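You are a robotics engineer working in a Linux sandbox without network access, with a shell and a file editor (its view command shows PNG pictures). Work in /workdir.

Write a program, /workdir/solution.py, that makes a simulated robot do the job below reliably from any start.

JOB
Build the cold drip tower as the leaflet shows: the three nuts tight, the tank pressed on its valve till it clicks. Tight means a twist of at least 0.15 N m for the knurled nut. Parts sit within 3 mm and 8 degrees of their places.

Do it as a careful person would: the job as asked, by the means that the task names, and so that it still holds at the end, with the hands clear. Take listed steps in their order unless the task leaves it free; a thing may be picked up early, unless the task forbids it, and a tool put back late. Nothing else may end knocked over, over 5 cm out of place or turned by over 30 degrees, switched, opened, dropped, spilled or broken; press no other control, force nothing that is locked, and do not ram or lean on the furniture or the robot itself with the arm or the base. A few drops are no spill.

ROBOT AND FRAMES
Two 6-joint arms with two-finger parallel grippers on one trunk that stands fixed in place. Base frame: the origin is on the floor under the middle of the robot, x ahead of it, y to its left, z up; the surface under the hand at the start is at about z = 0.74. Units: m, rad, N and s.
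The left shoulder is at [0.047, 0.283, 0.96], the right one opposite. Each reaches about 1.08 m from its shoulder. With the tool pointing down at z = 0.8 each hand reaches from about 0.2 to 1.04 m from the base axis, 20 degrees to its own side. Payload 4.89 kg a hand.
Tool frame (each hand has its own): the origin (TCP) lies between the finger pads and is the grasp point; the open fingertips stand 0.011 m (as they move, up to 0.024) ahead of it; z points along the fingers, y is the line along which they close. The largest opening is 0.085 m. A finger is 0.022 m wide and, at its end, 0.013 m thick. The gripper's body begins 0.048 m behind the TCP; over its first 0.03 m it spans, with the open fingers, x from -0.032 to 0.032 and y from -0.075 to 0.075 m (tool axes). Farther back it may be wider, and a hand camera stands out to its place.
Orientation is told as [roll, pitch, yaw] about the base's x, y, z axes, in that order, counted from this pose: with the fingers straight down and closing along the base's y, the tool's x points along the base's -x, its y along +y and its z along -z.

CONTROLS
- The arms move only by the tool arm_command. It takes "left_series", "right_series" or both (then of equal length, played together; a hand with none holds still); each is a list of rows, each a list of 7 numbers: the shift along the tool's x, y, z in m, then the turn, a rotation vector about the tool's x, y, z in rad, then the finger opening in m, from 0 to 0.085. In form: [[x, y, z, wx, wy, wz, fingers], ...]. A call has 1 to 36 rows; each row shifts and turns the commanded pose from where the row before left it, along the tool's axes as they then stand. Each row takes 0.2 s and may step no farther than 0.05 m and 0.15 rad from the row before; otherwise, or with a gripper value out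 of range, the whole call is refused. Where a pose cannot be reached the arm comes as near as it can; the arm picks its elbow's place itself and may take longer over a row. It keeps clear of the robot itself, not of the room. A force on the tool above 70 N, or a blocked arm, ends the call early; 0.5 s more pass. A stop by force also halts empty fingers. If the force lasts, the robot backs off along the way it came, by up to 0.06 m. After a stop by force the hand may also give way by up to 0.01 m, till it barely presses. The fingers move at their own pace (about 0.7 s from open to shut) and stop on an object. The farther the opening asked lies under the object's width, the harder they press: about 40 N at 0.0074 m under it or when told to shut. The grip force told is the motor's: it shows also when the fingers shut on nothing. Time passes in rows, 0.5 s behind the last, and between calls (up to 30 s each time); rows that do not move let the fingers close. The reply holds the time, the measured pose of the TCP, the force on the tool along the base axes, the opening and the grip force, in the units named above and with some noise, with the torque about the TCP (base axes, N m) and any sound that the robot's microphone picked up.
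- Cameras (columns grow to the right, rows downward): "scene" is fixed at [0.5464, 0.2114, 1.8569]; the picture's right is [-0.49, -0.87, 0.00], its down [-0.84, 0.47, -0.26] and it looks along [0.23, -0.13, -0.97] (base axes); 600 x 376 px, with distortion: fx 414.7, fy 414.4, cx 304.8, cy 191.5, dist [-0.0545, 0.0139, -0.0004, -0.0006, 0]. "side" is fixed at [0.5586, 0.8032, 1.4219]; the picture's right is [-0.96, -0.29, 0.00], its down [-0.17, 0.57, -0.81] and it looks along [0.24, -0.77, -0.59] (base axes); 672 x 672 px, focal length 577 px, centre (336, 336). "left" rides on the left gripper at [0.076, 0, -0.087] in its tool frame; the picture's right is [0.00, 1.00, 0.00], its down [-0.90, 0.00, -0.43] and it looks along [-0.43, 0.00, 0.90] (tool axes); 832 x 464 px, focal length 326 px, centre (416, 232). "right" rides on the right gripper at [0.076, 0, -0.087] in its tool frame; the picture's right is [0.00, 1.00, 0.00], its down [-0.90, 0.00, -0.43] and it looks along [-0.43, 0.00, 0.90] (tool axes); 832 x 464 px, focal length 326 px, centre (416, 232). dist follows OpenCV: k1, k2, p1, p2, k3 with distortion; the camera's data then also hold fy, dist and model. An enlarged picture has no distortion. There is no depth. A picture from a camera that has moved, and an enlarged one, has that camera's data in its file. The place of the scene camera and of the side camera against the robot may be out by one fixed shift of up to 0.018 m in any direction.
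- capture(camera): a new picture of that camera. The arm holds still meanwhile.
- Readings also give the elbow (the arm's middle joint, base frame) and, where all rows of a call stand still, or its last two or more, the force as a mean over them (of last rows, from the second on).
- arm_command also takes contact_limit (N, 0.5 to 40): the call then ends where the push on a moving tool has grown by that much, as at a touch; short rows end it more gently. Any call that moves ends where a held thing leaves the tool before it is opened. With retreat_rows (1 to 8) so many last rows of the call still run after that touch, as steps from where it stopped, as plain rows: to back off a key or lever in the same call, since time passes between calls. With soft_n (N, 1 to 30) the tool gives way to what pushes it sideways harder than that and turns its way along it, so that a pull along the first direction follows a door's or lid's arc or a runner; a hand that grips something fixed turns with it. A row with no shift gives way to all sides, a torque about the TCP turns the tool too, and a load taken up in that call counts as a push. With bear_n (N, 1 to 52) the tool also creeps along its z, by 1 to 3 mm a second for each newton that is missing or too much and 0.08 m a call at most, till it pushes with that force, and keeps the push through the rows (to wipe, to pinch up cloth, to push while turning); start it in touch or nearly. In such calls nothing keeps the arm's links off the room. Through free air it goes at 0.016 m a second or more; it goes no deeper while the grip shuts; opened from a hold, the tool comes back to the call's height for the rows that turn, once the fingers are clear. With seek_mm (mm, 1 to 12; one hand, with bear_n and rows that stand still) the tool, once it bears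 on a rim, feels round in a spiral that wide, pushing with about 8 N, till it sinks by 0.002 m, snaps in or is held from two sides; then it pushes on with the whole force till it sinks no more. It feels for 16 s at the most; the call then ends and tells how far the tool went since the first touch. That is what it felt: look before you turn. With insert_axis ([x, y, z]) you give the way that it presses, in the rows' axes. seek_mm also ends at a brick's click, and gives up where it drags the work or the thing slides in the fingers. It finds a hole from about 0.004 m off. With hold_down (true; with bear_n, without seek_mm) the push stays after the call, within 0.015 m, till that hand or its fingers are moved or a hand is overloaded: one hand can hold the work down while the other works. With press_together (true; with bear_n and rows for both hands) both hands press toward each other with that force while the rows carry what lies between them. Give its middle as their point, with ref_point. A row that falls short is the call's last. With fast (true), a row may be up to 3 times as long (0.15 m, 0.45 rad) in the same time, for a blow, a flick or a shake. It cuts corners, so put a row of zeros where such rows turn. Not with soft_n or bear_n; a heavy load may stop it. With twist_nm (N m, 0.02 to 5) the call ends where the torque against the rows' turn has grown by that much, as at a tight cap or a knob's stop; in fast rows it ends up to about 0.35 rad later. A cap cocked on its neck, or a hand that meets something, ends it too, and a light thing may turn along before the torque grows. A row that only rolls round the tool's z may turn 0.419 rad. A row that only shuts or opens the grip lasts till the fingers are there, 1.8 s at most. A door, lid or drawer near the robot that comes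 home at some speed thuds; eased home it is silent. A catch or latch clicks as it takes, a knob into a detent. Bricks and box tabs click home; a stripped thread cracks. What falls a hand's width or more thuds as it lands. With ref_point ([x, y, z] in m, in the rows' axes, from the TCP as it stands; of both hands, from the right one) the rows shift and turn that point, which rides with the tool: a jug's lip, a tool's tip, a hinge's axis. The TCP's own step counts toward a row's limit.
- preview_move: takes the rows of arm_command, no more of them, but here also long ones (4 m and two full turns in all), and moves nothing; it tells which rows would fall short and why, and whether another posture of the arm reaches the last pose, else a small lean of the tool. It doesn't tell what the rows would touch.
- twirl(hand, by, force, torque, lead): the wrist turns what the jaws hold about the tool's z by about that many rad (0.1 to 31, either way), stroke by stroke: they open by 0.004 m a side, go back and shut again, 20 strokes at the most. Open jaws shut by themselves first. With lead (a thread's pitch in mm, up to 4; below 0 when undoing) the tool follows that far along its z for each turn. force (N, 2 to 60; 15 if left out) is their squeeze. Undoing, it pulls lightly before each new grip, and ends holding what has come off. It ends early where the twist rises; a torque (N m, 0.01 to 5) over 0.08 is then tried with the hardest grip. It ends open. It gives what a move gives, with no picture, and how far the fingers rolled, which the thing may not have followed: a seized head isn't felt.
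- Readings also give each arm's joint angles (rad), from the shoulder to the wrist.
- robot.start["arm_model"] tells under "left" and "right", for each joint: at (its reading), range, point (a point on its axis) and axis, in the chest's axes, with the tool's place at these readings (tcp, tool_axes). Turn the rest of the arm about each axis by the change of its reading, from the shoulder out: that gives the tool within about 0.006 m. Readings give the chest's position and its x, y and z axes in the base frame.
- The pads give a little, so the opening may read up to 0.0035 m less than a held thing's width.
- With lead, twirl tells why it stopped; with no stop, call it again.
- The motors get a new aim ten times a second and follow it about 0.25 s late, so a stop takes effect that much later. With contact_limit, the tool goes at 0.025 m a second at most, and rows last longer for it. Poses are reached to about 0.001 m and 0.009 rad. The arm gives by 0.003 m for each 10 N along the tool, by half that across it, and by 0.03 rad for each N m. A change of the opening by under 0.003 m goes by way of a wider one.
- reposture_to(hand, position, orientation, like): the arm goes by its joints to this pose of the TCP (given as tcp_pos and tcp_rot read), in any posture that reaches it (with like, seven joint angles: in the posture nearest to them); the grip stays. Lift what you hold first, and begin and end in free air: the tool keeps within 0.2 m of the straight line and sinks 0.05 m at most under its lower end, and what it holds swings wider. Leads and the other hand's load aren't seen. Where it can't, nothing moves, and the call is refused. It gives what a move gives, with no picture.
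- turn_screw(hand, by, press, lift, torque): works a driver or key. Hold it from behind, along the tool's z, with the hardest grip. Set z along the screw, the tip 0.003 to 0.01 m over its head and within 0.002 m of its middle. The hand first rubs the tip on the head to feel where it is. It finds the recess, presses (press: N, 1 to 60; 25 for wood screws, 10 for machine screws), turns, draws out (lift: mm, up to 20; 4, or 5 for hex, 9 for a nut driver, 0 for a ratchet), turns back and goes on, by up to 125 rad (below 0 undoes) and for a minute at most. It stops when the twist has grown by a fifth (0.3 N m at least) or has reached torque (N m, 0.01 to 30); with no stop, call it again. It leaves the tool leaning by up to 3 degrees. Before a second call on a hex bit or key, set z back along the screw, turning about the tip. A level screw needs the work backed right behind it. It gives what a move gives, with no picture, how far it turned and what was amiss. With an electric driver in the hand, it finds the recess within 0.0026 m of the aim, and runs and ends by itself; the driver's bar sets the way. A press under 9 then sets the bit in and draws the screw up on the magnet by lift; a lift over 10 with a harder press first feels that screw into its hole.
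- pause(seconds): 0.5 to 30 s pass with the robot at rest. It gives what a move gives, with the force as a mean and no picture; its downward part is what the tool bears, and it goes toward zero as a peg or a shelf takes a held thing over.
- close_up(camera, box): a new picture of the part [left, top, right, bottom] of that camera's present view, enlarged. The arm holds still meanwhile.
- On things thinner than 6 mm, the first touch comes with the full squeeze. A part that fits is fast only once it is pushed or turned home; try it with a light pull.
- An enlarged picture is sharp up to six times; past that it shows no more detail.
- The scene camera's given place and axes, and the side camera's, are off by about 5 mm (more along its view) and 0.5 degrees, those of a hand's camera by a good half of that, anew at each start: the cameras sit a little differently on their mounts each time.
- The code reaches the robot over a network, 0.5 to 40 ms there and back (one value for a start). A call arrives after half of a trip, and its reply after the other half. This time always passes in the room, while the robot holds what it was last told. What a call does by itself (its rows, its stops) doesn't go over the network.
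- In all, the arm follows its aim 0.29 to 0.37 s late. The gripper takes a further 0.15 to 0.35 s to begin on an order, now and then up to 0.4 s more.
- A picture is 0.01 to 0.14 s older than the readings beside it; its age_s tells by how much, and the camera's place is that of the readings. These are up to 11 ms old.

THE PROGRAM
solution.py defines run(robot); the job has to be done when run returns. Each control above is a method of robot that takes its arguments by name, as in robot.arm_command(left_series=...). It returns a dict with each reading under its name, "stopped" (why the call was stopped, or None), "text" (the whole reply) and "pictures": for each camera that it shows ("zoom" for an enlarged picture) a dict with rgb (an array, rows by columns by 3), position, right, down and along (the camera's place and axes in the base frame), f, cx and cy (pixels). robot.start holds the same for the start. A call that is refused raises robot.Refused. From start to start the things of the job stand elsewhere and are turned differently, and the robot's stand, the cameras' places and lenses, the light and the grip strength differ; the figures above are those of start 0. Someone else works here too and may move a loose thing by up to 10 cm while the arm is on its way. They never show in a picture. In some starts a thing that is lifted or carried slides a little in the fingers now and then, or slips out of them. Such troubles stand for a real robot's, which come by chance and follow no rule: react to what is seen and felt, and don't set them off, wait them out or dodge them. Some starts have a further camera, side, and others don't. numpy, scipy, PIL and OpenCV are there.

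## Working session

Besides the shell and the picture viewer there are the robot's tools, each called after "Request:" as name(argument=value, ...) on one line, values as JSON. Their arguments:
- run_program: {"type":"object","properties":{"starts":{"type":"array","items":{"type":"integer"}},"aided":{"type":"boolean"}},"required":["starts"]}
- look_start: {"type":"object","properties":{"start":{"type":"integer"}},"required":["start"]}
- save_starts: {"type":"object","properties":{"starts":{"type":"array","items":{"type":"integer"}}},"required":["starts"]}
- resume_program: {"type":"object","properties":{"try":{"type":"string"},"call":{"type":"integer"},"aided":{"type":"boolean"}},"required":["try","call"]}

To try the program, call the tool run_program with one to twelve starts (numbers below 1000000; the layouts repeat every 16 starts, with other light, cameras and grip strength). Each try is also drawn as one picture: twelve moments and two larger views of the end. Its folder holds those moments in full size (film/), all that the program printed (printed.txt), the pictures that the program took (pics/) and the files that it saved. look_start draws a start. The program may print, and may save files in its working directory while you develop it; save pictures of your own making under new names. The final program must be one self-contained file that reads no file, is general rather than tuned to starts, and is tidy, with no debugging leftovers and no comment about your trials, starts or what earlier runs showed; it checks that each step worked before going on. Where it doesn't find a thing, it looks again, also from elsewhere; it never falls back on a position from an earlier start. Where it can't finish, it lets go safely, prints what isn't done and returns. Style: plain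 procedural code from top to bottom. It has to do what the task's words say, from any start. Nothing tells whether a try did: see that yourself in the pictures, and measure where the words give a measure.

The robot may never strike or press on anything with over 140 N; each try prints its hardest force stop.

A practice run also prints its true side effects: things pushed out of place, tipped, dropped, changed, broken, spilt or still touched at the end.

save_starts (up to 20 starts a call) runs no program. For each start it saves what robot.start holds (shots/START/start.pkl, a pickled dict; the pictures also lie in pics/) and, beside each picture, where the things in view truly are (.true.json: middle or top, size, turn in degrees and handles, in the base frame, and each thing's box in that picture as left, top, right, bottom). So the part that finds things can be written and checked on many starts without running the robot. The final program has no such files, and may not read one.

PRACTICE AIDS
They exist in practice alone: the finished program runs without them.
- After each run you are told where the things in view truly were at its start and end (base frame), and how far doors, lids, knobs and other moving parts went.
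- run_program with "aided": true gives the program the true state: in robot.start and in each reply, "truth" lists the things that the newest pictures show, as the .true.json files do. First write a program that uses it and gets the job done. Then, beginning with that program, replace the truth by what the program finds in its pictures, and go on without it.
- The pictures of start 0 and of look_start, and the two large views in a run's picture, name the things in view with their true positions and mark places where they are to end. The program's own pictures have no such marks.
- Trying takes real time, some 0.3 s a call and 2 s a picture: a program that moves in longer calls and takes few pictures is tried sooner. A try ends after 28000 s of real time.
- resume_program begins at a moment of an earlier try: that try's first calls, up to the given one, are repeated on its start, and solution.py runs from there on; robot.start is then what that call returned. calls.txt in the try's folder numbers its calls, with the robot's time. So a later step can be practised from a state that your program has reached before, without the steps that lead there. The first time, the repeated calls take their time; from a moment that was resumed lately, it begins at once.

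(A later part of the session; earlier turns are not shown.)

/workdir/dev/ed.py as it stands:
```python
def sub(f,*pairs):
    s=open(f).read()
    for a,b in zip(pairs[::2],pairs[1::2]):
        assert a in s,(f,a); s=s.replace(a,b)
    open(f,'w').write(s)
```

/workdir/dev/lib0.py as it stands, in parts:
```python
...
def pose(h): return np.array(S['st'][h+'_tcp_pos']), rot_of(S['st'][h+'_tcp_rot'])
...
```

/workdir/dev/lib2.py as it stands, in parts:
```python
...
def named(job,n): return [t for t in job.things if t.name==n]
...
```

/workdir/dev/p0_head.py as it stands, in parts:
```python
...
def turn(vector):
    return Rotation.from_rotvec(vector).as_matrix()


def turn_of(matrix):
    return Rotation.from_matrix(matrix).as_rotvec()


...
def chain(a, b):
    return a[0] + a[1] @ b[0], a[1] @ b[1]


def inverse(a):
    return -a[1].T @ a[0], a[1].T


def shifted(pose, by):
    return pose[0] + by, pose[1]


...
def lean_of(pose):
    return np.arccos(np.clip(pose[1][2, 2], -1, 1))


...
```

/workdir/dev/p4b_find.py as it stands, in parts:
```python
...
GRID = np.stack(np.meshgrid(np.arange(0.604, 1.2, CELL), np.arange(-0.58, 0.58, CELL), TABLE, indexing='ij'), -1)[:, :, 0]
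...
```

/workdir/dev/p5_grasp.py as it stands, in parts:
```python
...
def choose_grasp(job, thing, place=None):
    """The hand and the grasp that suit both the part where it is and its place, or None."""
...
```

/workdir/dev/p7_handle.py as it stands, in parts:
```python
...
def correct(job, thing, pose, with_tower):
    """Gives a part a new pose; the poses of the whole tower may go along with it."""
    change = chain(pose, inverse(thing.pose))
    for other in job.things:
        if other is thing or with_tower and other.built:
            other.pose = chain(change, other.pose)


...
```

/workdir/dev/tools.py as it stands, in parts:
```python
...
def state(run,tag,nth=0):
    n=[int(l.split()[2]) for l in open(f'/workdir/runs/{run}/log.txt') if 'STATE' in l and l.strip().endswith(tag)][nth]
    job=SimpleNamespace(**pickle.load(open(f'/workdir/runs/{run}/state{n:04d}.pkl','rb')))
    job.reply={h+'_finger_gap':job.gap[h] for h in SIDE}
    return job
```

```bash
cd /workdir/dev; python3 - <<'EOF'
from ed import sub
sub('p7_handle.py',
'''    change = chain(pose, inverse(thing.pose))
    for other in job.things:
''','''    spin = turn(turn_of(pose[1] @ thing.pose[1].T))
    change = pose[0] - spin @ thing.pose[0], spin
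    for other in job.things:
''')
EOF
cd /workdir; head -8 runs/030_start204/log.txt | cut -c1-220; grep -A6 "SITE" runs/029_start188/log.txt | cut -c1-150; grep -A3 "MOVE carafe" runs/029_start188/log.txt | cut -c1-150; cat > dev/t31.py <<'EOF'
exec(open('/workdir/dev/tools.py').read())
for run in ('029_start188','030_start204'):
    job=state(run,'carafe'); job.right_edge=GRID[job.on_table][:,1].min()
    c=named(job,'carafe')[0]; print(run,c.pose[0],job.right_edge,job.leaflet)
    for e in (job.right_edge,-0.8):
        job.right_edge=e
        g=choose_grasp(job,c); print(e,g and (g[0],np.degrees(lean_of((0,-g[1].pose[1]))),chain(c.pose,g[1].pose)[1][:,2].round(2)))
    for dx in (-0.004,-0.002,0.002):
        c2=c.pose; c.pose=shifted(c.pose,np.array([dx,0,0])); g=choose_grasp(job,c); print(dx,g and (g[0],np.degrees(lean_of((0,-g[1].pose[1]))))); c.pose=c2
EOF
python3 dev/t31.py
```

```text
  84   look_again nut b89 d87 p86 d92 d88 d87 p95 p89 p91 c85 c83 t91 l94 v81 n84 n81 n75 p88 s89 n84 n65 n79 n74 [1027.3 65.0 738.9] y-0.0 l1.5
  84 SURVEY  cpu 25 [-0.3 -0.6 -5.5 -0.4 5.1 1.8] [-1.0 1.0 -5.3 2.7 -2.1 6.9]
  84 SITE [748.0 -52.0 740.0] y-90.0 l0.0 ['cup', 'nut', 'carafe'] cpu 29
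  84   STATE 40 cup
  84 == MOVE cup [681.1 -60.5 741.3] y0.7 l1.1 to [724.0 -436.0 740.0] y0.7 l0.0
  99   hover True c89 c90 d [0.3 -0.6 0.0] l0.2 TRUE[0.6 0.1 -1.3] y-37 l0
 111   pick True right tilt 0 w46  gap 0.0454 19.2
 115   meas1 True H65 moved [-1.8 1.8 -9.8] seat moved [0.0 0.0 0.0] off [-2.8 2.2 4.7] y0.0 l2.4 TRUE[1.8 -1.2 -4.7] y-33 l4
  27 SITE [760.0 68.0 740.0] y-90.0 l0.0 [] cpu 36
  27   STATE 17 base
  27 == MOVE base [794.2 15.7 740.8] y-90.1 l0.3 to [760.0 68.0 740.0] y-90.0 l0.0
  60   hover True b91 b91 d [0.7 -0.9 0.0] l0.2 TRUE[0.6 0.2 -0.8] y-90 l0
  67   pick False right tilt 0 w70  gap 0.0811 0.0
  75   hover True b86 b86 d [-1.4 3.2 0.0] l0.0 TRUE[2.0 -3.0 -0.8] y-90 l0
  86   pick True left tilt 40 w70  gap 0.0678 35.4
 100 == MOVE carafe [1114.9 -377.7 740.7] y-0.0 l0.8 to [760.3 68.1 759.6] y-90.3 l0.0
 109   hover True c79 c78 d [-2.8 -1.4 0.0] l0.1 TRUE[2.9 0.1 -0.7] y-117 l0
 120   pick True right tilt 50 w58  gap 0.0564 41.8
 133   meas3 True H82 b84 moved [2.2 -0.9 -0.8] seat moved [0.1 -0.9 -0.1] off [-0.1 -0.7 19.7] y0.0 l0.4 TRUE[0.7 -0.5 -0.1] y-148 l0
029_start188 [ 1.11488877 -0.37773044  0.74074976] -0.58 1.03
-0.58 None
-0.8 ('right', np.float64(50.00000000000001), array([ 0.75,  0.2 , -0.63]))
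-0.004 ('right', np.float64(50.00000000000001))
-0.002 ('right', np.float64(50.00000000000001))
0.002 ('right', np.float64(50.00000000000001))
030_start204 [ 1.11514644 -0.37780919  0.74113667] -0.58 1.0492501851965674
-0.58 None
-0.8 ('right', np.float64(50.00000000000001), array([ 0.75,  0.2 , -0.63]))
-0.004 ('right', np.float64(50.00000000000001))
-0.002 ('right', np.float64(50.00000000000001))
0.002 ('right', np.float64(50.00000000000001))
```

```bash
cd /workdir; for r in runs/030_*; do echo "== $r"; sed -n '1,/SURVEY/p' $r/log.txt | cut -c1-200; grep -m1 SITE $r/log.txt; done; grep -h -A8 "MOVE base" runs/030_*/log.txt | grep "pick\|meas\|=>" | grep -v "MOVE" | cut -c1-140 | grep " H\|pick\|=> " | head -70
```

```text
== runs/030_start193
  27 SURVEY b90 d91 p97 d93 d94 d93 p98 p96 p94 c90 c86 t91 l98 v83 n89 n91 n85 p90 s97 cpu 20 [4.0 -1.2 1.8 0.3 3.8 4.9] [-0.1 -0.2 -6.6 -0.6 -3.9 3.9]
  27 SITE [736.0 -4.0 740.0] y-90.0 l0.0 [] cpu 24
  27   STATE 17 base
  27 == MOVE base [849.7 43.2 741.0] y146.6 l0.3 to [736.0 -4.0 740.0] y-90.0 l0.0
  55   hover True b85 b84 d [0.2 0.6 0.0] l0.1 TRUE[0.6 -0.8 -1.0] y147 l0
  66   pick True left tilt 0 w70  gap 0.0676 27.2
  74   meas1 True H84 moved [0.7 0.4 -0.7] seat moved [0.0 0.0 0.0] off [1.4 0.8 14.4] y-0.2 l0.3 TRUE[0.1 0.2 -0.4] y-90 l0
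  79   lower [-0.3 -1.1 0.4] from [-0.4 0.1 2.2] F [-0.2, 1.8, -8.0] stop
  83   meas2 True b86 moved [-0.2 -1.1 0.3] seat moved [0.0 0.0 0.0] off [-0.2 -1.1 0.3] y-0.2 l0.2 TRUE[-0.3 0.1 -0.3] y-90 l0
  83   => True base [735.8 -5.1 740.3] y-90.2 l0.2 seat [-0.2 -1.1 0.3]
  83   STATE 36 carafe
  83 == MOVE carafe [1026.3 -244.2 741.2] y-0.1 l0.9 to [735.9 -5.1 760.3] y-90.2 l0.0
  91   hover True c85 c86 d [-2.1 -0.7 0.0] l0.1 TRUE[1.7 -0.1 -1.2] y-41 l0
 105   pick True right tilt 30 w58  gap 0.0569 34.2
 114   meas3 True H85 b79 b79 moved [1.7 0.6 -0.8] seat moved [-0.6 0.5 -0.4] off [1.5 -2.4 22.2] y0.0 l0.3 TRUE[0.3 0.0 -0.1] y-26 l0
 119   meas4 True H84 b77 b78 moved [-0.0 0.0 -0.1] seat moved [0.0 0.0 -0.0] off [-0.0 0.4 9.8] y0.0 l0.4 TRUE[-0.3 -0.8 -0.7] y-26 l0
 129   lower [0.9 -0.4 0.2] from [0.4 0.4 8.7] F [0.5, -0.5, 0.9] stop
 132   meas5 True c79 b80 b79 moved [0.4 0.2 0.2] seat moved [-0.1 -0.0 0.1] off [0.5 0.2 0.0] y0.0 l0.3 TRUE[0.3 -0.6 -0.0] y-27 l0
 132   => True carafe [735.7 -4.4 760.0] y14.3 l0.3 seat [0.5 0.2 0.0]
 132   STATE 68 dark leg
 132 == MOVE dark leg [928.1 -134.4 745.8] y90.1 l0.0 to [791.3 -4.6 760.2] y-90.1 l0.0
 138   hover True d98 d99 d [-1.0 -0.4 0.0] l0.1 TRUE[0.9 -0.2 -0.8] y-90 l0
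 148   pick True right tilt 15 w10  gap 0.0099 33.3
 155   meas6 True H91 b85 moved [0.9 0.3 -0.4] seat moved [0.1 -0.0 -0.7] off [0.2 1.3 27.3] y0.3 l0.3 TRUE[0.4 -0.6 0.2] y-90 l0
 160   meas7 True H96 b86 moved [0.4 0.1 -0.4] seat moved [-0.0 0.0 -0.1] off [0.1 0.4 16.7] y0.1 l0.3 TRUE[-0.5 0.2 -0.2] y-91 l0
 171   lower [0.8 0.2 0.5] from [0.4 -0.1 16.7] F [-0.3, 0.1, 0.9] stop
 174   meas8 True d93 b88 moved [0.4 0.2 0.5] seat moved [-0.1 -0.1 -0.0] off [0.5 0.3 0.5] y-0.1 l0.3 TRUE[0.2 -0.5 0.1] y-91 l0
 174   => True dark leg [791.8 -4.5 759.9] y89.8 l0.3 seat [0.5 0.3 0.5]
 174   STATE 98 dark leg
 174 == MOVE dark leg [928.1 -214.5 745.8] y90.1 l0.0 to [715.3 47.6 759.1] y-90.1 l0.0
 181   hover True d98 d98 d [-0.9 -0.1 0.0] l0.0 TRUE[0.7 -0.4 -0.8] y-90 l0
 190   pick True right tilt 15 w10  gap 0.0102 34.0
 201   meas9 True H96 b87 moved [0.6 -0.2 -0.9] seat moved [0.3 -0.2 0.2] off [0.8 0.9 26.0] y-0.1 l0.1 TRUE[0.6 -0.3 0.7] y-90 l0
 207   meas10 True H95 b91 moved [-0.3 -0.1 0.5] seat moved [0.0 -0.2 -0.0] off [0.3 0.1 16.8] y-0.4 l0.2 TRUE[0.1 -0.3 -0.0] y-90 l0
 217   lower [0.0 0.7 1.2] from [0.2 0.4 17.6] F [-0.4, -1.5, 0.7] stop
 221   meas11 True d91 b90 moved [-0.2 0.4 0.5] seat moved [0.2 0.2 0.1] off [-0.4 0.2 0.4] y0.7 l0.1 TRUE[0.5 -0.7 0.3] y-89 l0
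 221   => True dark leg [715.5 47.7 759.7] y90.5 l0.1 seat [-0.4 0.2 0.4]
 221   STATE 127 dark leg
 221 == MOVE dark leg [928.3 -294.5 746.0] y90.1 l0.0 to [715.5 -56.9 759.3] y-90.2 l0.0
 230   hover True d96 d96 d [-1.4 -0.3 0.0] l0.0 TRUE[1.1 -0.2 -1.0] y-90 l0
 240   pick True right tilt 15 w10  gap 0.0101 33.3
 248   meas12 True H91 b86 moved [1.5 -0.4 -0.5] seat moved [-0.2 0.3 0.5] off [0.8 -1.6 28.5] y-0.3 l0.3 TRUE[-0.2 0.3 -0.3] y-90 l0
 255   meas13 True H91 b87 moved [-0.2 -0.1 0.1] seat moved [0.2 -0.2 -0.1] off [0.1 -0.0 16.4] y-0.3 l0.3 TRUE[0.4 -0.2 -0.2] y-90 l0
 264   lower [0.7 -0.7 0.7] from [0.2 -0.2 16.2] F [-0.3, 0.6, 0.2] stop
 267   meas14 True d89 b83 moved [-0.0 0.1 0.5] seat moved [-0.1 0.1 -0.1] off [0.1 -0.0 0.6] y0.4 l0.2 TRUE[0.5 -0.3 -0.3] y-89 l0
 267   => True dark leg [715.5 -56.7 760.3] y90.5 l0.2 seat [0.1 -0.0 0.6]
 267   STATE 156 dark deck
 267 == MOVE dark deck [857.6 380.4 761.9] y-90.1 l0.2 to [735.2 -4.5 860.1] y-89.9 l0.0
 273   hover True d90 d89 d [-0.4 -0.5 0.0] l0.1 TRUE[0.7 0.1 -0.9] y-90 l0
 287   pick True left tilt 0 w48  gap 0.0461 26.5
 294   meas15 True H87 b79 b80 d94 d92 d93 moved [-0.5 1.8 -0.2] seat moved [0.1 0.1 0.1] off [2.5 3.6 38.6] y1.1 l0.2 TRUE[1.1 -0.5 -0.9] y-89 l0
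 302   meas16 True H84 b94 d94 d97 d96 moved [0.3 -0.0 -0.3] seat moved [0.3 0.1 0.0] off [0.2 0.4 26.4] y-0.1 l0.1 TRUE[0.1 -0.2 -0.7] y-90 l0
 314   lower [0.5 0.8 -0.1] from [0.1 0.3 26.6] F [-0.5, -0.3, 0.7] stop
 317   meas17 True d80 b80 d60 d62 d94 d86 moved [-0.3 0.4 0.1] seat moved [0.0 0.1 0.9] off [-0.3 0.3 -0.8] y0.1 l0.1 TRUE[0.6 -0.1 -0.4] y-90 l0
 317   => True dark deck [735.3 -3.9 860.4] y-90.0 l0.1 seat [-0.3 0.3 -0.8]
 317   STATE 191 cup
 317 == MOVE cup [669.0 -298.4 746.4] y0.0 l0.3 to [735.3 -3.9 846.1] y-90.0 l0.0
 324   hover True c89 c89 d [-0.8 -0.2 0.0] l0.2 TRUE[0.8 -0.4 -1.4] y75 l0
 334   pick True right tilt 0 w46  gap 0.0445 30.2
 342   meas18 True H83 d76 d76 moved [1.4 0.3 -1.4] seat moved [0.2 -0.0 -0.6] off [4.1 -2.6 36.5] y0.0 l0.4 TRUE[-0.6 -0.4 0.0] y90 l0
 346   meas19 True H82 d75 d74 moved [0.3 0.4 0.1] seat moved [0.0 0.0 -0.0] off [0.2 0.4 27.2] y0.0 l0.2 TRUE[0.3 -0.6 -0.8] y90 l1
 359   lower [-0.7 0.1 -0.2] from [-0.3 0.4 25.8] F [-0.4, 0.1, 0.1] stop
 362   meas20 True c75 d71 d72 moved [-0.5 0.1 -0.6] seat moved [-0.2 -0.3 0.1] off [-0.2 0.4 -0.7] y0.0 l0.5 TRUE[-0.0 -0.2 0.1] y90 l0
 362   => True cup [735.0 -3.8 844.9] y15.2 l0.5 seat [-0.2 0.4 -0.7]
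 362   STATE 221 sieve
 362 == MOVE sieve [609.2 -94.5 742.0] y0.1 l0.2 to [735.0 -3.8 849.2] y15.2 l0.0
 369   hover True s94 s93 d [-0.2 -0.0 0.0] l0.4 TRUE[1.1 -0.4 -2.0] y139 l0
 380   pick True left tilt 0 w12  gap 0.0117 33.7
 388   meas21 True H84 d87 c73 c72 moved [0.9 -0.1 -1.0] seat moved [-0.3 0.1 0.4] off [1.3 0.0 77.2] y0.0 l0.6 TRUE[0.0 -0.3 -0.8] y139 l1
 395   meas22 True H79 d86 c81 moved [-0.0 0.4 0.3] seat moved [0.2 -0.1 0.0] off [0.1 0.7 64.5] y0.0 l0.2 TRUE[0.1 -0.9 -1.2] y139 l1
 412   lower [-0.9 -0.9 20.6] from [-0.2 -0.2 64.1] F [0.5, 0.1, -0.3] free
 415   meas23 True s93 d85 c75 c76 moved [-1.5 -1.1 -0.6] seat moved [-0.1 -0.1 -0.0] off [-1.4 -1.0 -0.6] y0.0 l0.2 TRUE[0.7 -0.1 -0.0] y140 l0
 415   => True sieve [733.3 -4.9 849.0] y0.2 l0.2 seat [-1.4 -1.0 -0.6]
 415   STATE 256 plate
 415 == MOVE plate [802.5 190.2 741.9] y0.0 l0.9 to [734.2 -4.0 905.3] y15.2 l0.0
 422   hover True p91 p93 d [-0.3 -0.4 0.0] l0.1 TRUE[0.7 0.2 -1.9] y149 l0
 435   pick True left tilt 0 w14  gap 0.0136 31.2
 442   meas24 True H74 d83 c73 c73 moved [0.3 0.4 -1.1] seat moved [0.0 -0.0 -0.1] off [-4.4 0.4 23.5] y0.0 l0.4 TRUE[0.2 -0.4 -0.7] y119 l1
 449   meas25 True H69 d83 c74 c74 moved [0.3 -0.0 -0.1] seat moved [-0.1 -0.1 0.2] off [0.5 -0.2 8.3] y0.0 l0.3 TRUE[0.3 -0.7 -0.7] y119 l1
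 456   lower [-1.0 0.0 0.5] from [0.1 -0.5 8.8] F [0.3, -0.2, 0.8] stop
 460   meas26 True p70 d80 c85 moved [-0.9 0.6 0.0] seat moved [-0.1 -0.0 0.4] off [-0.8 0.6 -0.3] y0.0 l0.4 TRUE[0.7 -0.5 -0.4] y120 l0
 460   => True plate [733.3 -3.5 905.4] y-29.7 l0.4 seat [-0.8 0.6 -0.3]
 460   STATE 288 pale leg
 460 == MOVE pale leg [865.9 -134.5 746.2] y90.1 l0.0 to [792.1 -4.4 870.6] y89.6 l0.0
 468   hover True p98 p97 d [-0.5 0.3 0.0] l0.2 TRUE[0.6 -0.8 -1.2] y-90 l0
 480   pick True right tilt 0 w20  gap 0.0196 32.4
 488   meas27 True H98 d91 d86 moved [0.4 0.5 -1.0] seat moved [-0.8 -0.3 6.6] off [2.7 -1.2 20.6] y-0.2 l0.2 TRUE[-0.0 -0.2 0.3] y-1 l0
 496   meas28 True H97 d91 d69 d83 moved [-0.2 0.1 0.0] seat moved [-0.6 0.2 63.2] off [0.6 -0.5 -46.3] y0.0 l0.3 TRUE[0.7 -0.1 -0.0] y-1 l0
 506   lower [0.4 -0.2 -6.0] from [0.2 -0.2 16.8] F [0.4, -0.3, 0.3] free
 508     ! right ['heard: thud, thud']
 510   meas29 False p8 moved [0.0 0.0 0.0] seat moved [0.0 0.0 0.0] off [0.0 0.0 0.0] y0.0 l0.0 
 572   look_again pale leg p7 p15 p87 p30 p0 p28 p87 p85 p96 p97 [973.6 -94.7 749.7] y-2.0 l90.0
 572   hover False  d [182.9 -90.2 -190.6] l90.0 
 572   => False pale leg [973.6 -94.7 749.7] y-2.0 l90.0 seat [182.9 -90.2 -190.6]
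 572   STATE 347 pale leg
 572 == MOVE pale leg [973.6 -94.7 749.7] y-2.0 l90.0 to [724.0 -220.0 745.0] y-2.0 l0.0
 572   => False pale leg [973.6 -94.7 749.7] y-2.0 l90.0 seat [249.6 125.3 4.7]
 572   STATE 347 pale leg
 572 == MOVE pale leg [973.6 -94.7 749.7] y-2.0 l90.0 to [724.0 -388.0 740.0] y-2.0 l0.0
 572   => False pale leg [973.6 -94.7 749.7] y-2.0 l90.0 seat [249.6 293.3 9.7]
 572   STATE 347 pale leg
 572 == MOVE pale leg [973.6 -94.7 749.7] y-2.0 l90.0 to [724.0 -448.0 740.0] y-2.0 l0.0
 572   => False pale leg [973.6 -94.7 749.7] y-2.0 l90.0 seat [249.6 353.3 9.7]
 572   STATE 347 pale leg
 572 == MOVE pale leg [973.6 -94.7 749.7] y-2.0 l90.0 to [676.0 -256.0 745.0] y-2.0 l0.0
 572   => False pale leg [973.6 -94.7 749.7] y-2.0 l90.0 seat [297.6 161.3 4.7]
 572   STATE 347 pale leg
 572 == MOVE pale leg [973.6 -94.7 749.7] y-2.0 l90.0 to [664.0 -196.0 745.0] y-2.0 l0.0
 572   => False pale leg [973.6 -94.7 749.7] y-2.0 l90.0 seat [309.6 101.3 4.7]
 572   STATE 347 pale leg
 572 == MOVE pale leg [973.6 -94.7 749.7] y-2.0 l90.0 to [688.0 -496.0 740.0] y-2.0 l0.0
 572   => False pale leg [973.6 -94.7 749.7] y-2.0 l90.0 seat [285.6 401.3 9.7]
 572   STATE 347 pale leg
 572 == MOVE pale leg [973.6 -94.7 749.7] y-2.0 l90.0 to [760.0 -496.0 740.0] y-2.0 l0.0
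 572   => False pale leg [973.6 -94.7 749.7] y-2.0 l90.0 seat [213.6 401.3 9.7]
 572   STATE 347 pale leg
 572 == MOVE pale leg [973.6 -94.7 749.7] y-2.0 l90.0 to [784.0 -412.0 740.0] y-2.0 l0.0
 572   => False pale leg [973.6 -94.7 749.7] y-2.0 l90.0 seat [189.6 317.3 9.7]
 572   STATE 347 pale leg
 572 == MOVE pale leg [973.6 -94.7 749.7] y-2.0 l90.0 to [772.0 -460.0 755.0] y180.0 l90.0
 579   hover True p95 p81 d [-0.3 0.9 0.0] l90.0 
 592   pick True right tilt 30 w20  gap 0.02 32.9
 603   meas30 True H96 moved [-1.0 -0.1 -0.3] seat moved [0.0 0.0 0.0] off [-2.4 0.1 17.6] y-11.2 l89.9 
 612   lower [-0.7 -0.4 -5.0] from [-0.5 -0.0 2.0] F [0.1, 0.2, -1.1] free
 616   => True pale leg [772.0 -460.0 755.0] y-90.0 l90.0 seat [0.0 0.0 0.0]
 616   STATE 370 pale leg
 616 == MOVE pale leg [772.0 -460.0 755.0] y-90.0 l90.0 to [790.7 -4.4 940.3] y89.3 l0.0
 616   => False pale leg [772.0 -460.0 755.0] y-90.0 l90.0 seat [-18.7 -455.6 -185.3]
 616   STATE 370 pale leg
 616 == MOVE pale leg [772.0 -460.0 755.0] y-90.0 l90.0 to [724.0 -460.0 740.0] y-90.0 l0.0
 619   hover True p67 p96 d [-0.2 -0.9 -5.4] l90.7 
 633   pick True right tilt 31 w20  gap 0.0198 32.3
 638   meas31 True H99 moved [0.7 1.4 -0.2] seat moved [0.0 0.0 0.0] off [0.3 -1.4 18.3] y0.0 l1.3 TRUE[-0.3 0.4 -0.3] y115 l1
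 647   lower [-1.5 0.2 0.2] from [-0.1 -0.1 1.9] F [-0.4, 0.0, 0.0] stop
 650   meas32 True p98 moved [-0.5 0.3 0.2] seat moved [0.0 0.0 0.0] off [-0.5 0.3 0.2] y0.0 l0.1 TRUE[-0.5 -0.3 -0.2] y116 l0
 650   => True pale leg [723.5 -459.7 740.2] y-135.0 l0.1 seat [-0.5 0.3 0.2]
 650   STATE 391 pale leg
 650 == MOVE pale leg [723.5 -459.7 740.2] y-135.0 l0.1 to [790.7 -4.4 940.3] y89.3 l0.0
 656   hover True p95 p95 d [-1.1 0.0 0.0] l0.1 TRUE[0.6 -0.3 -0.2] y116 l0
 670   pick True right tilt 15 w20  gap 0.0201 32.1
 677   meas33 True H96 d92 d19 d18 moved [0.5 0.2 0.3] seat moved [-0.0 0.3 -0.2] off [4.0 -0.8 29.8] y0.0 l0.2 TRUE[0.4 -0.1 0.1] y160 l0
 684   meas34 True H95 d100 d7 d14 moved [0.1 -0.0 0.1] seat moved [0.2 0.1 -0.2] off [-0.5 0.1 16.8] y0.1 l0.3 TRUE[0.6 -0.0 -0.7] y160 l0
 693   lower [0.2 -1.1 -7.9] from [-0.2 -0.4 16.8] F [0.0, 0.1, -1.3] free
 697   meas35 False p24 moved [0.0 0.0 0.0] seat moved [0.0 0.0 0.0] off [0.0 0.0 0.0] y0.0 l0.0 
 703     ! travel failed left [787.6 -3.2 1092.9] None
 707   hover False  d [0.0 0.0 0.0] l0.0 
 946 END cpu 116
  27 SITE [736.0 -4.0 740.0] y-90.0 l0.0 [] cpu 24
== runs/030_start195
  27 SURVEY b92 d94 p94 d95 d95 d93 p95 p95 p94 c88 c94 t87 l98 v96 n88 n86 n89 p93 s98 cpu 19 [-2.1 -2.8 1.9 -5.0 -0.8 -3.2] [-0.5 -1.0 -0.5 -2.5 -2.5 -4.8]
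  27 SITE [772.0 68.0 740.0] y-90.0 l0.0 ['nut'] cpu 24
  27   STATE 17 nut
  27 == MOVE nut [798.9 142.5 739.5] y-0.2 l3.8 to [724.0 -196.0 745.0] y-0.2 l0.0
  54   hover True n85 n86 d [-1.3 -1.4 0.0] l0.1 TRUE[0.4 0.9 0.5] y-89 l0
  64   pick True right tilt 15 w24  gap 0.0227 23.6
  68   meas1 True H100 moved [-0.6 -0.0 0.4] seat moved [0.0 0.0 0.0] off [0.2 -1.2 15.5] y0.0 l1.7 TRUE[0.8 0.2 -0.5] y-163 l1
  76   lower [-0.2 -0.5 -0.1] from [-0.2 -0.5 2.7] F [0.4, -0.4, 0.9] stop
  79   meas2 True n97 moved [0.7 -0.8 -1.4] seat moved [0.0 0.0 0.0] off [0.7 -0.8 -1.4] y0.0 l1.7 TRUE[0.3 -0.2 1.4] y-156 l0
  79   => True nut [724.7 -196.8 743.6] y-74.9 l1.7 seat [0.7 -0.8 -1.4]
  79   STATE 36 base
  79 == MOVE base [847.3 20.3 740.6] y159.8 l0.4 to [772.0 68.0 740.0] y-90.0 l0.0
  85   hover True b89 b89 d [0.1 1.1 0.0] l0.0 TRUE[-0.1 -0.8 -0.6] y160 l0
  97   pick True left tilt 0 w70  gap 0.0674 22.3
 104   meas3 True H89 moved [0.9 0.2 -0.4] seat moved [0.0 0.0 0.0] off [-2.4 -0.7 14.3] y-0.4 l0.7 TRUE[-0.1 0.7 -1.3] y-90 l0
 111   lower [-0.2 0.0 0.4] from [0.5 0.3 2.6] F [-0.7, -1.2, -8.2] stop
 114   meas4 True b89 moved [-0.5 0.0 -0.3] seat moved [0.0 0.0 0.0] off [-0.5 0.0 -0.3] y0.1 l0.1 TRUE[0.0 1.0 0.3] y-90 l0
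 114   => True base [771.5 68.0 739.7] y-89.9 l0.1 seat [-0.5 0.0 -0.3]
 114   STATE 58 carafe
 114 == MOVE carafe [774.8 -285.0 745.4] y-0.0 l0.8 to [771.5 68.0 759.7] y-89.9 l0.0
 120   hover True c87 c85 d [-1.2 -0.2 0.0] l0.3 TRUE[0.3 0.2 -0.4] y19 l0
 130   pick True right tilt 0 w58  gap 0.0569 25.3
 138   meas5 True H79 b82 moved [0.4 0.3 -1.1] seat moved [0.1 0.8 -0.3] off [3.1 0.7 18.6] y0.0 l0.4 TRUE[-0.7 0.5 0.1] y49 l0
 143   meas6 True H81 b81 moved [-0.4 0.3 -0.1] seat moved [-0.1 0.1 0.1] off [-0.5 0.3 8.2] y0.0 l0.2 TRUE[-0.1 -0.2 0.4] y49 l0
 152   lower [0.2 -0.6 0.2] from [0.4 -0.5 8.4] F [-0.2, 0.6, -0.4] stop
 156   meas7 True c78 b83 moved [1.2 -0.7 0.1] seat moved [0.3 -0.2 -0.2] off [0.9 -0.5 0.3] y0.0 l0.2 TRUE[-0.8 -0.1 0.5] y49 l0
 156   => True carafe [772.8 68.1 759.5] y29.8 l0.2 seat [0.9 -0.5 0.3]
 156   STATE 87 dark leg
 156 == MOVE dark leg [928.7 -185.1 745.8] y90.0 l0.0 to [828.0 69.0 759.4] y-89.7 l0.0
 162   hover True d97 d97 d [-1.5 -0.0 0.0] l0.0 TRUE[0.8 0.1 -0.8] y-90 l0
 172   pick True right tilt 15 w10  gap 0.0097 27.3
 179   meas8 True H96 b88 moved [1.1 0.5 -1.1] seat moved [-0.4 0.1 -0.3] off [2.0 -0.6 27.9] y0.3 l0.3 TRUE[-0.5 0.6 -0.0] y-90 l0
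 183   meas9 True H98 b90 moved [0.5 -1.2 0.3] seat moved [0.1 -0.3 -0.1] off [0.4 -0.5 16.7] y-0.4 l0.7 TRUE[-0.0 0.7 0.3] y-90 l0
 193   lower [0.4 -0.1 1.1] from [0.4 0.2 16.3] F [0.8, 0.1, 9.1] free
 197   meas10 True d98 b92 moved [0.3 0.5 0.7] seat moved [0.1 0.3 0.1] off [0.2 0.2 0.7] y-0.2 l0.3 TRUE[-0.9 -0.3 0.2] y-90 l0
 197   => True dark leg [827.9 69.3 759.8] y90.0 l0.3 seat [0.2 0.2 0.7]
 197   STATE 115 dark leg
 197 == MOVE dark leg [928.8 -265.3 746.0] y90.0 l0.0 to [751.4 121.0 759.0] y-89.8 l0.0
< truncated lines 189-864 >
...moved [0.0 0.0 0.0] off [-0.0 0.0 -0.9] y0.0 l0.1 TRUE[0.0 -0.0 0.9] y-28 l0
 617   => True pale leg [664.0 -160.0 744.1] y147.7 l0.1 seat [-0.0 0.0 -0.9]
 617   STATE 429 pale leg
 617 == MOVE pale leg [664.0 -160.0 744.1] y147.7 l0.1 to [828.4 49.0 853.2] y87.6 l0.0
 624   hover True p99 p99 d [0.6 -0.0 0.0] l0.1 TRUE[-0.6 0.0 0.9] y-28 l0
 637   pick True left tilt 0 w20  gap 0.0201 43.1
 637     ! travel failed left [828.1 49.1 963.4] None
 637   => False pale leg [664.5 -159.6 779.0] y147.7 l0.1 seat [-163.9 -208.6 -74.2]
 637   STATE 441 pale leg
 637 == MOVE pale leg [664.5 -159.6 779.0] y147.7 l0.1 to [724.0 -364.0 745.0] y147.7 l0.0
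 637   => False pale leg [664.5 -159.6 779.0] y147.7 l0.1 seat [-59.5 204.4 34.0]
 637   STATE 441 pale leg
 637 == MOVE pale leg [664.5 -159.6 779.0] y147.7 l0.1 to [664.0 -196.0 745.0] y147.7 l0.0
 638   meas47 True H98 moved [-1.0 0.2 1.5] seat moved [0.0 0.0 0.0] off [-5.5 -1.6 17.6] y0.0 l0.4 TRUE[0.5 0.6 -0.6] y-29 l0
 648   lower [0.0 -0.8 0.5] from [0.0 -0.6 1.8] F [0.3, -0.2, 0.4] stop
 652   meas48 True p97 moved [0.2 -0.7 1.1] seat moved [0.0 0.0 0.0] off [0.2 -0.7 1.1] y0.0 l0.1 TRUE[0.8 -0.3 -1.1] y-29 l0
 652   => True pale leg [664.2 -196.7 746.1] y147.3 l0.1 seat [0.2 -0.7 1.1]
 652   STATE 453 pale leg
 652 == MOVE pale leg [664.2 -196.7 746.1] y147.3 l0.1 to [828.4 49.0 853.2] y87.6 l0.0
 654   hover True p99 p100 d [0.1 0.2 0.0] l0.1 TRUE[0.7 -0.6 -1.1] y-29 l0
 665   pick True left tilt 0 w20  gap 0.0201 42.7
 665     ! travel failed left [828.1 49.1 963.0] None
 665   => False pale leg [664.6 -195.9 781.3] y147.3 l0.1 seat [-163.8 -244.9 -71.9]
 665   STATE 462 pale leg
 665 == MOVE pale leg [664.6 -195.9 781.3] y147.3 l0.1 to [724.0 -364.0 745.0] y147.3 l0.0
 665   => False pale leg [664.6 -195.9 781.3] y147.3 l0.1 seat [-59.4 168.1 36.3]
 665   STATE 462 pale leg
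 665 == MOVE pale leg [664.6 -195.9 781.3] y147.3 l0.1 to [664.0 -196.0 745.0] y147.3 l0.0
 666   meas49 True H96 moved [-0.0 -0.6 -0.4] seat moved [0.0 0.0 0.0] off [0.4 0.6 13.6] y0.0 l0.3 TRUE[0.6 0.4 -0.6] y-29 l0
 672   lower [-0.3 0.4 0.8] from [-0.3 0.3 2.5] F [-0.5, -0.3, 0.6] stop
 676   meas50 True p98 moved [-0.6 0.2 1.0] seat moved [0.0 0.0 0.0] off [-0.6 0.2 1.0] y0.0 l0.1 TRUE[0.6 -0.2 -1.0] y-29 l0
 676   => True pale leg [663.4 -195.8 746.0] y147.4 l0.1 seat [-0.6 0.2 1.0]
 676   STATE 470 pale leg
 676 == MOVE pale leg [663.4 -195.8 746.0] y147.4 l0.1 to [828.4 49.0 853.2] y87.6 l0.0
 677   hover True p99 p99 d [0.1 -0.0 0.0] l0.1 TRUE[0.5 -0.2 -1.0] y-29 l0
 688   pick True left tilt 0 w20  gap 0.0201 41.5
 688     ! travel failed left [828.4 49.8 963.4] None
 688   => False pale leg [663.1 -195.6 780.7] y147.4 l0.1 seat [-165.3 -244.6 -72.5]
 699 END cpu 54
  27 SITE [760.0 44.0 740.0] y-90.0 l0.0 [] cpu 24
== runs/030_start207
  28 SURVEY b91 d93 p97 d92 d89 d88 p94 p94 p95 c81 c82 t91 l97 v88 n83 n85 n85 p94 s94 cpu 19 [0.6 0.1 0.1 0.2 -3.2 1.3] [-1.1 0.5 2.1 2.5 1.8 2.8]
  28 SITE [772.0 80.0 740.0] y-90.0 l0.0 ['nut', 'tank'] cpu 25
  28   STATE 17 nut
  28 == MOVE nut [719.3 22.4 739.2] y-0.1 l2.2 to [724.0 -196.0 745.0] y-0.1 l0.0
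  56   hover True n84 n83 d [-0.1 -0.7 0.0] l0.1 TRUE[0.7 0.3 0.8] y-92 l0
  68   pick True right tilt 0 w24  gap 0.023 32.1
  72   meas1 True H93 moved [-0.7 -0.1 0.6] seat moved [0.0 0.0 0.0] off [-1.2 0.6 13.6] y0.0 l2.4 TRUE[1.2 0.4 0.4] y-107 l1
  78   lower [0.2 -0.2 -1.1] from [-0.2 -0.4 2.9] F [-0.6, -0.1, -0.5] stop
  82   meas2 True n88 moved [0.2 0.2 -1.5] seat moved [0.0 0.0 0.0] off [0.2 0.2 -1.5] y0.0 l2.2 TRUE[0.8 -0.2 1.5] y-98 l0
  82   => True nut [724.2 -195.8 743.5] y-15.2 l2.2 seat [0.2 0.2 -1.5]
  82   STATE 36 base
  82 == MOVE base [825.3 20.6 740.5] y-89.0 l0.3 to [772.0 80.0 740.0] y-90.0 l0.0
  89   hover True b89 b89 d [-0.1 -0.4 0.0] l0.1 TRUE[1.3 -0.5 -0.5] y-89 l0
 102   pick True left tilt 0 w70  gap 0.0677 27.3
 104   meas3 True H87 moved [0.2 -0.5 0.2] seat moved [0.0 0.0 0.0] off [0.4 2.2 14.9] y-0.1 l0.4 TRUE[0.1 -0.2 -0.9] y-90 l0
 110   lower [0.0 0.6 0.6] from [0.1 0.2 2.5] F [-0.1, -0.8, -8.4] stop
 113   meas4 True b89 moved [-0.0 0.5 0.2] seat moved [0.0 0.0 0.0] off [-0.0 0.5 0.2] y-0.1 l0.3 TRUE[0.5 -0.5 -0.2] y-90 l0
 113   => True base [772.0 80.5 740.2] y-90.1 l0.3 seat [-0.0 0.5 0.2]
 113   STATE 57 carafe
 113 == MOVE carafe [1000.1 -504.1 740.2] y0.1 l1.1 to [772.1 80.5 760.2] y-90.1 l0.0
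 120   hover True c80 c79 d [-1.0 0.3 0.0] l0.1 TRUE[0.9 -1.2 -0.2] y-98 l0
 132   pick True right tilt 15 w58  gap 0.0576 32.6
 144   meas5 True H78 b83 moved [0.4 0.6 -1.0] seat moved [-0.1 0.1 -0.7] off [1.8 1.4 19.5] y0.0 l0.5 TRUE[1.3 0.1 -0.0] y-23 l0
 150   meas6 True H78 b84 moved [0.1 0.1 0.2] seat moved [0.1 -0.1 0.1] off [0.4 -0.2 8.8] y0.0 l0.2 TRUE[0.6 -0.2 0.5] y-23 l0
 159   lower [-0.4 -0.7 0.2] from [-0.1 -0.4 9.3] F [-0.1, 0.5, 0.4] stop
 162   meas7 True c77 b83 moved [-0.6 -0.7 0.2] seat moved [0.0 0.1 -0.2] off [-0.6 -0.8 0.3] y0.0 l0.1 TRUE[0.6 -0.8 0.2] y-23 l0
 162   => True carafe [771.4 79.8 759.8] y75.2 l0.1 seat [-0.6 -0.8 0.3]
 162   STATE 88 dark leg
 162 == MOVE dark leg [928.0 -184.0 745.0] y90.1 l0.0 to [828.2 80.4 759.4] y-90.2 l0.0
 169   hover True d96 d98 d [-0.7 -0.8 0.0] l0.1 TRUE[0.7 -0.2 -0.0] y-90 l0
 182   pick True right tilt 15 w10  gap 0.0099 34.0
 190   meas8 True H96 b89 moved [0.0 0.5 0.2] seat moved [-0.5 0.1 -0.1] off [0.1 1.1 28.2] y0.2 l0.3 TRUE[1.3 -0.5 -0.5] y-90 l0
 194   meas9 True H96 b89 moved [0.4 -0.3 0.1] seat moved [0.0 -0.2 -0.0] off [0.7 0.0 16.8] y-0.3 l0.3 TRUE[0.6 -0.3 -0.1] y-91 l0
 200   lower [1.3 0.2 1.0] from [-0.1 -0.3 16.8] F [0.2, 0.6, 0.6] stop
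 204   meas10 True d94 b90 moved [0.4 0.0 0.6] seat moved [-0.0 0.2 -0.1] off [0.5 -0.1 0.7] y-0.3 l0.1 TRUE[0.8 -0.3 0.1] y-90 l0
 204   => True dark leg [828.2 80.3 759.9] y89.7 l0.1 seat [0.5 -0.1 0.7]
 204   STATE 115 dark leg
 204 == MOVE dark leg [928.0 -264.6 744.7] y90.1 l0.0 to [751.6 132.7 759.3] y-90.0 l0.0
 212   hover True d95 d95 d [-1.0 -0.2 0.0] l0.2 TRUE[1.0 -0.1 0.3] y-90 l0
 222   pick True right tilt 15 w10  gap 0.0098 33.6
 232   meas11 True H93 b91 moved [-1.5 0.4 -2.1] seat moved [0.7 -0.2 0.2] off [-2.6 0.4 25.4] y0.1 l1.2 TRUE[2.4 0.0 0.1] y-90 l1
 236   meas12 True H93 b91 moved [0.1 -0.2 -0.1] seat moved [0.1 -0.1 -0.3] off [-0.0 -0.3 16.0] y0.3 l0.1 TRUE[0.7 -0.1 -0.2] y-90 l0
 243   lower [0.6 0.6 1.0] from [-0.1 -0.3 16.0] F [-1.2, -0.8, 10.4] free
 247   meas13 True d94 b91 moved [0.1 0.1 0.1] seat moved [-0.0 0.0 -0.0] off [0.1 0.0 0.1] y-0.1 l0.2 TRUE[0.6 -0.5 0.7] y-90 l0
 247   => True dark leg [752.4 132.5 759.3] y89.5 l0.2 seat [0.1 0.0 0.1]
 247   STATE 140 dark leg
 247 == MOVE dark leg [928.3 -344.8 745.0] y90.1 l0.0 to [751.7 28.0 759.3] y-90.3 l0.0
 254   hover True d89 d89 d [-0.9 -0.1 0.0] l0.1 TRUE[0.5 -0.1 0.0] y-90 l0
 265   pick True right tilt 0 w10  gap 0.0099 33.8
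 274   meas14 True H92 b91 moved [-0.6 0.2 -0.1] seat moved [0.3 0.5 0.3] off [1.4 -0.1 27.2] y0.1 l0.4 TRUE[0.6 -0.5 0.3] y-90 l0
 279   meas15 True H89 b92 moved [0.5 -0.5 0.5] seat moved [0.2 -0.1 -0.0] off [0.7 -0.3 16.7] y0.2 l0.2 TRUE[0.2 -0.1 -0.2] y-90 l0
 290   lower [-0.6 0.5 1.0] from [-0.4 -0.2 16.2] F [-0.1, -0.7, 0.8] stop
 294   meas16 True d97 b88 moved [-0.5 0.3 0.2] seat moved [-0.2 0.1 -0.0] off [-0.3 0.1 0.2] y0.1 l0.1 TRUE[0.3 -0.7 0.3] y-90 l0
 294   => True dark leg [751.7 28.7 759.7] y90.0 l0.1 seat [-0.3 0.1 0.2]
 294   STATE 170 dark deck
 294 == MOVE dark deck [845.9 340.2 761.9] y-87.4 l0.2 to [772.2 80.8 859.8] y-90.2 l0.0
 301   hover True d96 d95 d [0.0 -0.7 0.0] l0.1 TRUE[1.0 -0.1 -0.9] y-88 l0
 313   pick True left tilt 0 w48  gap 0.046 33.5
 320   meas17 True H85 b97 d74 d77 d93 d93 moved [-0.5 -0.7 -0.7] seat moved [0.4 -0.1 0.5] off [-3.5 0.8 36.3] y-0.1 l0.5 TRUE[-0.2 -0.4 -1.6] y-90 l0
 325   meas18 True H83 b98 d100 d98 d96 moved [-0.0 -0.1 0.0] seat moved [-0.1 -0.2 0.1] off [0.1 0.3 25.7] y0.0 l0.2 TRUE[0.4 0.3 -1.1] y-90 l0
 336   lower [0.7 0.3 0.0] from [0.0 0.4 26.5] F [-0.3, 0.5, 0.5] stop
 339   meas19 True d82 b83 d75 d79 d86 d92 moved [0.2 0.3 0.1] seat moved [-0.0 -0.1 0.6] off [0.2 0.5 -0.5] y-0.1 l0.1 TRUE[0.3 0.2 -0.4] y-90 l0
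 339   => True dark deck [772.6 80.8 860.4] y-90.4 l0.1 seat [0.2 0.5 -0.5]
 339   STATE 199 cup
 339 == MOVE cup [680.2 -309.8 745.1] y0.0 l0.5 to [772.6 80.8 846.1] y-90.4 l0.0
 345   hover True c81 c86 d [0.1 -1.1 0.0] l0.5 TRUE[0.7 -0.1 -0.1] y-138 l0
 355   pick True right tilt 15 w46  gap 0.0447 31.7
 363   meas20 True H72 d86 moved [0.3 0.6 0.6] seat moved [-0.2 0.2 -0.2] off [2.3 2.5 37.9] y-0.0 l0.2 TRUE[0.4 -0.6 -0.8] y-109 l0
 370   meas21 True H76 d83 moved [0.3 -0.3 -0.1] seat moved [-0.2 0.0 -0.0] off [1.0 -0.5 27.0] y0.0 l0.3 TRUE[-0.2 -0.6 -0.8] y-109 l0
 380   lower [0.4 0.5 -0.5] from [0.2 0.1 26.6] F [-0.4, -0.5, 0.6] stop
 383   meas22 True c71 d79 d79 moved [0.6 0.2 -0.7] seat moved [0.1 -0.1 0.1] off [0.5 0.3 -0.8] y0.0 l0.6 TRUE[0.2 -0.2 -0.1] y-109 l0
 383   => True cup [772.8 81.2 845.1] y29.3 l0.6 seat [0.5 0.3 -0.8]
 383   STATE 228 sieve
 383 == MOVE sieve [705.2 -450.4 740.7] y0.1 l0.6 to [772.8 81.2 849.4] y29.3 l0.0
 390   hover True s86 s87 d [0.1 -0.3 0.0] l0.3 TRUE[0.7 -0.3 -0.7] y97 l0
 400   pick True right tilt 15 w12  gap 0.0113 33.7
 411   meas23 True H89 d87 c89 moved [-0.0 0.5 -1.9] seat moved [-0.3 0.1 0.2] off [-1.3 -0.4 72.7] y0.0 l0.3 TRUE[0.8 0.2 -1.3] y144 l1
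 416   meas24 True H89 d86 c90 moved [0.3 0.2 0.2] seat moved [0.1 0.1 -0.0] off [0.4 0.5 64.7] y0.0 l0.1 TRUE[1.0 0.1 -1.3] y144 l1
 429   lower [0.3 -1.4 22.8] from [0.2 -0.5 64.3] F [0.9, -1.0, -0.1] free
 432   meas25 True s91 d83 c81 moved [0.3 -1.4 -0.6] seat moved [-0.2 -0.4 -0.2] off [0.5 -1.1 -0.4] y0.0 l0.3 TRUE[1.0 0.1 0.1] y146 l0
 432   => True sieve [773.0 79.9 848.9] y43.9 l0.3 seat [0.5 -1.1 -0.4]
 432   STATE 257 plate
 432 == MOVE plate [650.8 -9.8 741.4] y0.2 l0.5 to [772.3 80.7 905.0] y29.2 l0.0
 443   hover True p91 p91 d [-0.2 -0.3 0.0] l0.1 TRUE[1.3 -0.8 -1.4] y-68 l0
 453   pick True left tilt 0 w14  gap 0.0138 31.1
 460   meas26 True H73 d75 d76 c74 c74 moved [0.9 0.1 -1.3] seat moved [0.9 0.0 -1.2] off [-0.1 0.6 19.3] y0.0 l1.4 TRUE[-0.0 -0.3 -0.1] y-54 l1
 466   meas27 True H81 d73 d69 c68 c76 moved [0.4 0.0 -0.1] seat moved [-0.7 0.2 1.3] off [0.6 0.0 7.1] y0.0 l0.4 TRUE[-0.1 0.1 -0.2] y-54 l1
 474   lower [-0.2 -0.2 -0.3] from [0.0 0.2 8.7] F [0.2, -0.5, 1.0] stop
 478   meas28 True p82 d79 d78 c92 moved [-0.6 -0.0 -0.4] seat moved [-0.1 -0.1 0.2] off [-0.5 0.0 -0.6] y0.0 l0.2 TRUE[0.1 0.2 0.3] y-54 l0
 478   => True plate [771.9 80.8 904.7] y14.1 l0.2 seat [-0.5 0.0 -0.6]
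 478   STATE 286 pale leg
 478 == MOVE pale leg [865.7 -184.2 745.6] y90.0 l0.0 to [828.1 80.1 870.1] y89.3 l0.0
 485   hover True p98 p98 d [-0.8 0.1 0.0] l0.1 TRUE[1.1 -0.9 -0.6] y-90 l0
 496   pick True right tilt 15 w20  gap 0.0197 29.0
 505   meas29 True H99 d93 d86 moved [0.2 1.5 -0.3] seat moved [0.3 0.3 3.4] off [1.6 1.7 23.7] y-0.3 l0.5 TRUE[1.0 -1.1 -0.1] y-1 l0
 510   meas30 True H97 d89 d60 d78 moved [0.0 -0.2 -0.3] seat moved [2.1 -3.4 26.7] off [-2.0 3.5 -10.8] y-0.2 l0.3 TRUE[0.5 0.5 -0.3] y-1 l0
 520   lower [0.2 -0.2 -6.2] from [0.1 0.4 16.5] F [0.1, 0.9, -0.4] free
 524   meas31 False p14 moved [0.0 0.0 0.0] seat moved [0.0 0.0 0.0] off [0.0 0.0 0.0] y0.0 l0.0 
 569   look_again pale leg p3 p2 p0 p94 p87 p95 p85 [1010.1 -99.8 750.2] y131.5 l90.2
 569   hover False  d [179.6 -176.8 -150.0] l90.2 
 569   => False pale leg [1010.1 -99.8 750.2] y131.5 l90.2 seat [179.6 -176.8 -150.0]
 574 END cpu 52
  28 SITE [772.0 80.0 740.0] y-90.0 l0.0 ['nut', 'tank'] cpu 25
  66   pick True left tilt 0 w70  gap 0.0676 27.2
  74   meas1 True H84 moved [0.7 0.4 -0.7] seat moved [0.0 0.0 0.0] off [1.4 0.8 14.4] y-0.2 l0.3 TRUE[0.1 0.2 -0.4] y-90 l0
  83   => True base [735.8 -5.1 740.3] y-90.2 l0.2 seat [-0.2 -1.1 0.3]
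  97   pick True left tilt 0 w70  gap 0.0674 22.3
 104   meas3 True H89 moved [0.9 0.2 -0.4] seat moved [0.0 0.0 0.0] off [-2.4 -0.7 14.3] y-0.4 l0.7 TRUE[-0.1 0.7 -1.3] y-90 l0
 114   => True base [771.5 68.0 739.7] y-89.9 l0.1 seat [-0.5 0.0 -0.3]
 105   pick True left tilt 0 w70  gap 0.0677 27.6
 107   meas1 True H87 moved [0.1 -0.4 -0.2] seat moved [0.0 0.0 0.0] off [0.2 -0.9 13.5] y-0.1 l0.1 TRUE[0.3 -0.1 -0.5] y-90 l0
 117   => True base [794.0 127.7 739.7] y-90.2 l0.3 seat [-2.0 -0.3 -0.3]
  68   pick True left tilt 0 w70  gap 0.0673 17.7
  77   meas1 True H88 moved [-1.3 0.6 -3.3] seat moved [0.0 0.0 0.0] off [-2.2 -0.2 12.5] y0.6 l8.1 TRUE[1.7 -1.1 -15.5] y-89 l8
 141   pick True right tilt 0 w70  gap 0.0677 18.1
 171   pick True left tilt 0 w70  gap 0.0677 29.5
 173   meas1 True H84 moved [-0.2 -0.1 -0.8] seat moved [0.0 0.0 0.0] off [-0.3 0.1 14.4] y-0.4 l1.0 TRUE[0.8 -0.1 -2.4] y-90 l1
 183   => True base [735.3 55.5 739.9] y-90.0 l0.4 seat [-0.7 -0.5 -0.1]
 142   pick True left tilt 0 w70  gap 0.0678 17.2
 145   meas3 True H86 moved [0.2 0.2 -0.3] seat moved [0.0 0.0 0.0] off [-1.9 -1.1 12.8] y-0.1 l0.3 TRUE[-0.6 -0.9 -0.8] y-90 l0
 154   => True base [736.2 175.8 739.9] y-90.4 l0.2 seat [0.2 -0.2 -0.1]
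  99   pick True left tilt 0 w70  gap 0.0678 30.2
 100   meas3 True H85 moved [0.1 -0.4 -0.8] seat moved [0.0 0.0 0.0] off [-1.1 -1.9 12.3] y-0.1 l0.4 TRUE[0.6 -0.1 -0.3] y-90 l0
 110   => True base [736.5 -15.5 739.9] y-89.7 l0.2 seat [0.5 0.5 -0.1]
 129   pick True left tilt 40 w70  gap 0.0676 40.6
 137   meas5 True H90 moved [-3.5 -2.7 -0.6] seat moved [0.0 0.0 0.0] off [-3.9 -0.1 11.6] y0.2 l7.3 TRUE[1.4 1.1 -14.6] y-90 l7
 139   meas6 True H89 moved [-0.9 -0.8 0.1] seat moved [0.0 0.0 0.0] off [-2.1 1.2 12.5] y0.2 l2.6 TRUE[0.6 -0.2 -5.5] y-90 l3
 149   => True base [675.9 -27.9 740.1] y-89.8 l0.0 seat [-0.1 0.1 0.1]
 168   pick True left tilt 0 w70  gap 0.0678 17.8
 170   meas5 True H89 moved [-1.4 1.2 -1.7] seat moved [0.0 0.0 0.0] off [-2.4 1.4 12.8] y-0.2 l5.5 TRUE[1.9 -1.4 -10.8] y-90 l5
 171   meas6 True H89 moved [-0.3 0.1 -0.4] seat moved [0.0 0.0 0.0] off [-0.5 0.6 14.7] y-0.1 l1.2 TRUE[1.0 -0.6 -2.7] y-90 l1
 179   => True base [747.8 -51.8 740.1] y-90.1 l0.3 seat [-0.2 0.2 0.1]
  66   pick True right tilt 0 w70  gap 0.0677 23.0
  77   meas1 True H85 moved [0.2 -0.8 -1.6] seat moved [0.0 0.0 0.0] off [-1.0 0.1 15.7] y-0.1 l6.9 TRUE[1.5 1.9 -13.7] y-90 l7
  78   meas2 True H88 moved [-0.5 -0.3 0.2] seat moved [0.0 0.0 0.0] off [-1.0 -0.2 17.6] y0.0 l0.7 TRUE[0.5 1.2 -1.6] y-90 l1
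  87   => True base [688.3 -16.0 740.1] y-90.0 l0.2 seat [0.3 0.0 0.1]
  68   pick True right tilt 0 w70  gap 0.0676 36.1
  70   meas1 True H86 moved [0.5 -0.0 -0.5] seat moved [0.0 0.0 0.0] off [0.2 -0.8 14.7] y-0.2 l0.3 TRUE[0.3 -0.2 -0.7] y-90 l0
  77   => True base [759.3 43.3 740.2] y-90.1 l0.4 seat [-0.7 -0.7 0.2]
 102   pick True left tilt 0 w70  gap 0.0677 27.3
 104   meas3 True H87 moved [0.2 -0.5 0.2] seat moved [0.0 0.0 0.0] off [0.4 2.2 14.9] y-0.1 l0.4 TRUE[0.1 -0.2 -0.9] y-90 l0
 113   => True base [772.0 80.5 740.2] y-90.1 l0.3 seat [-0.0 0.5 0.2]
```

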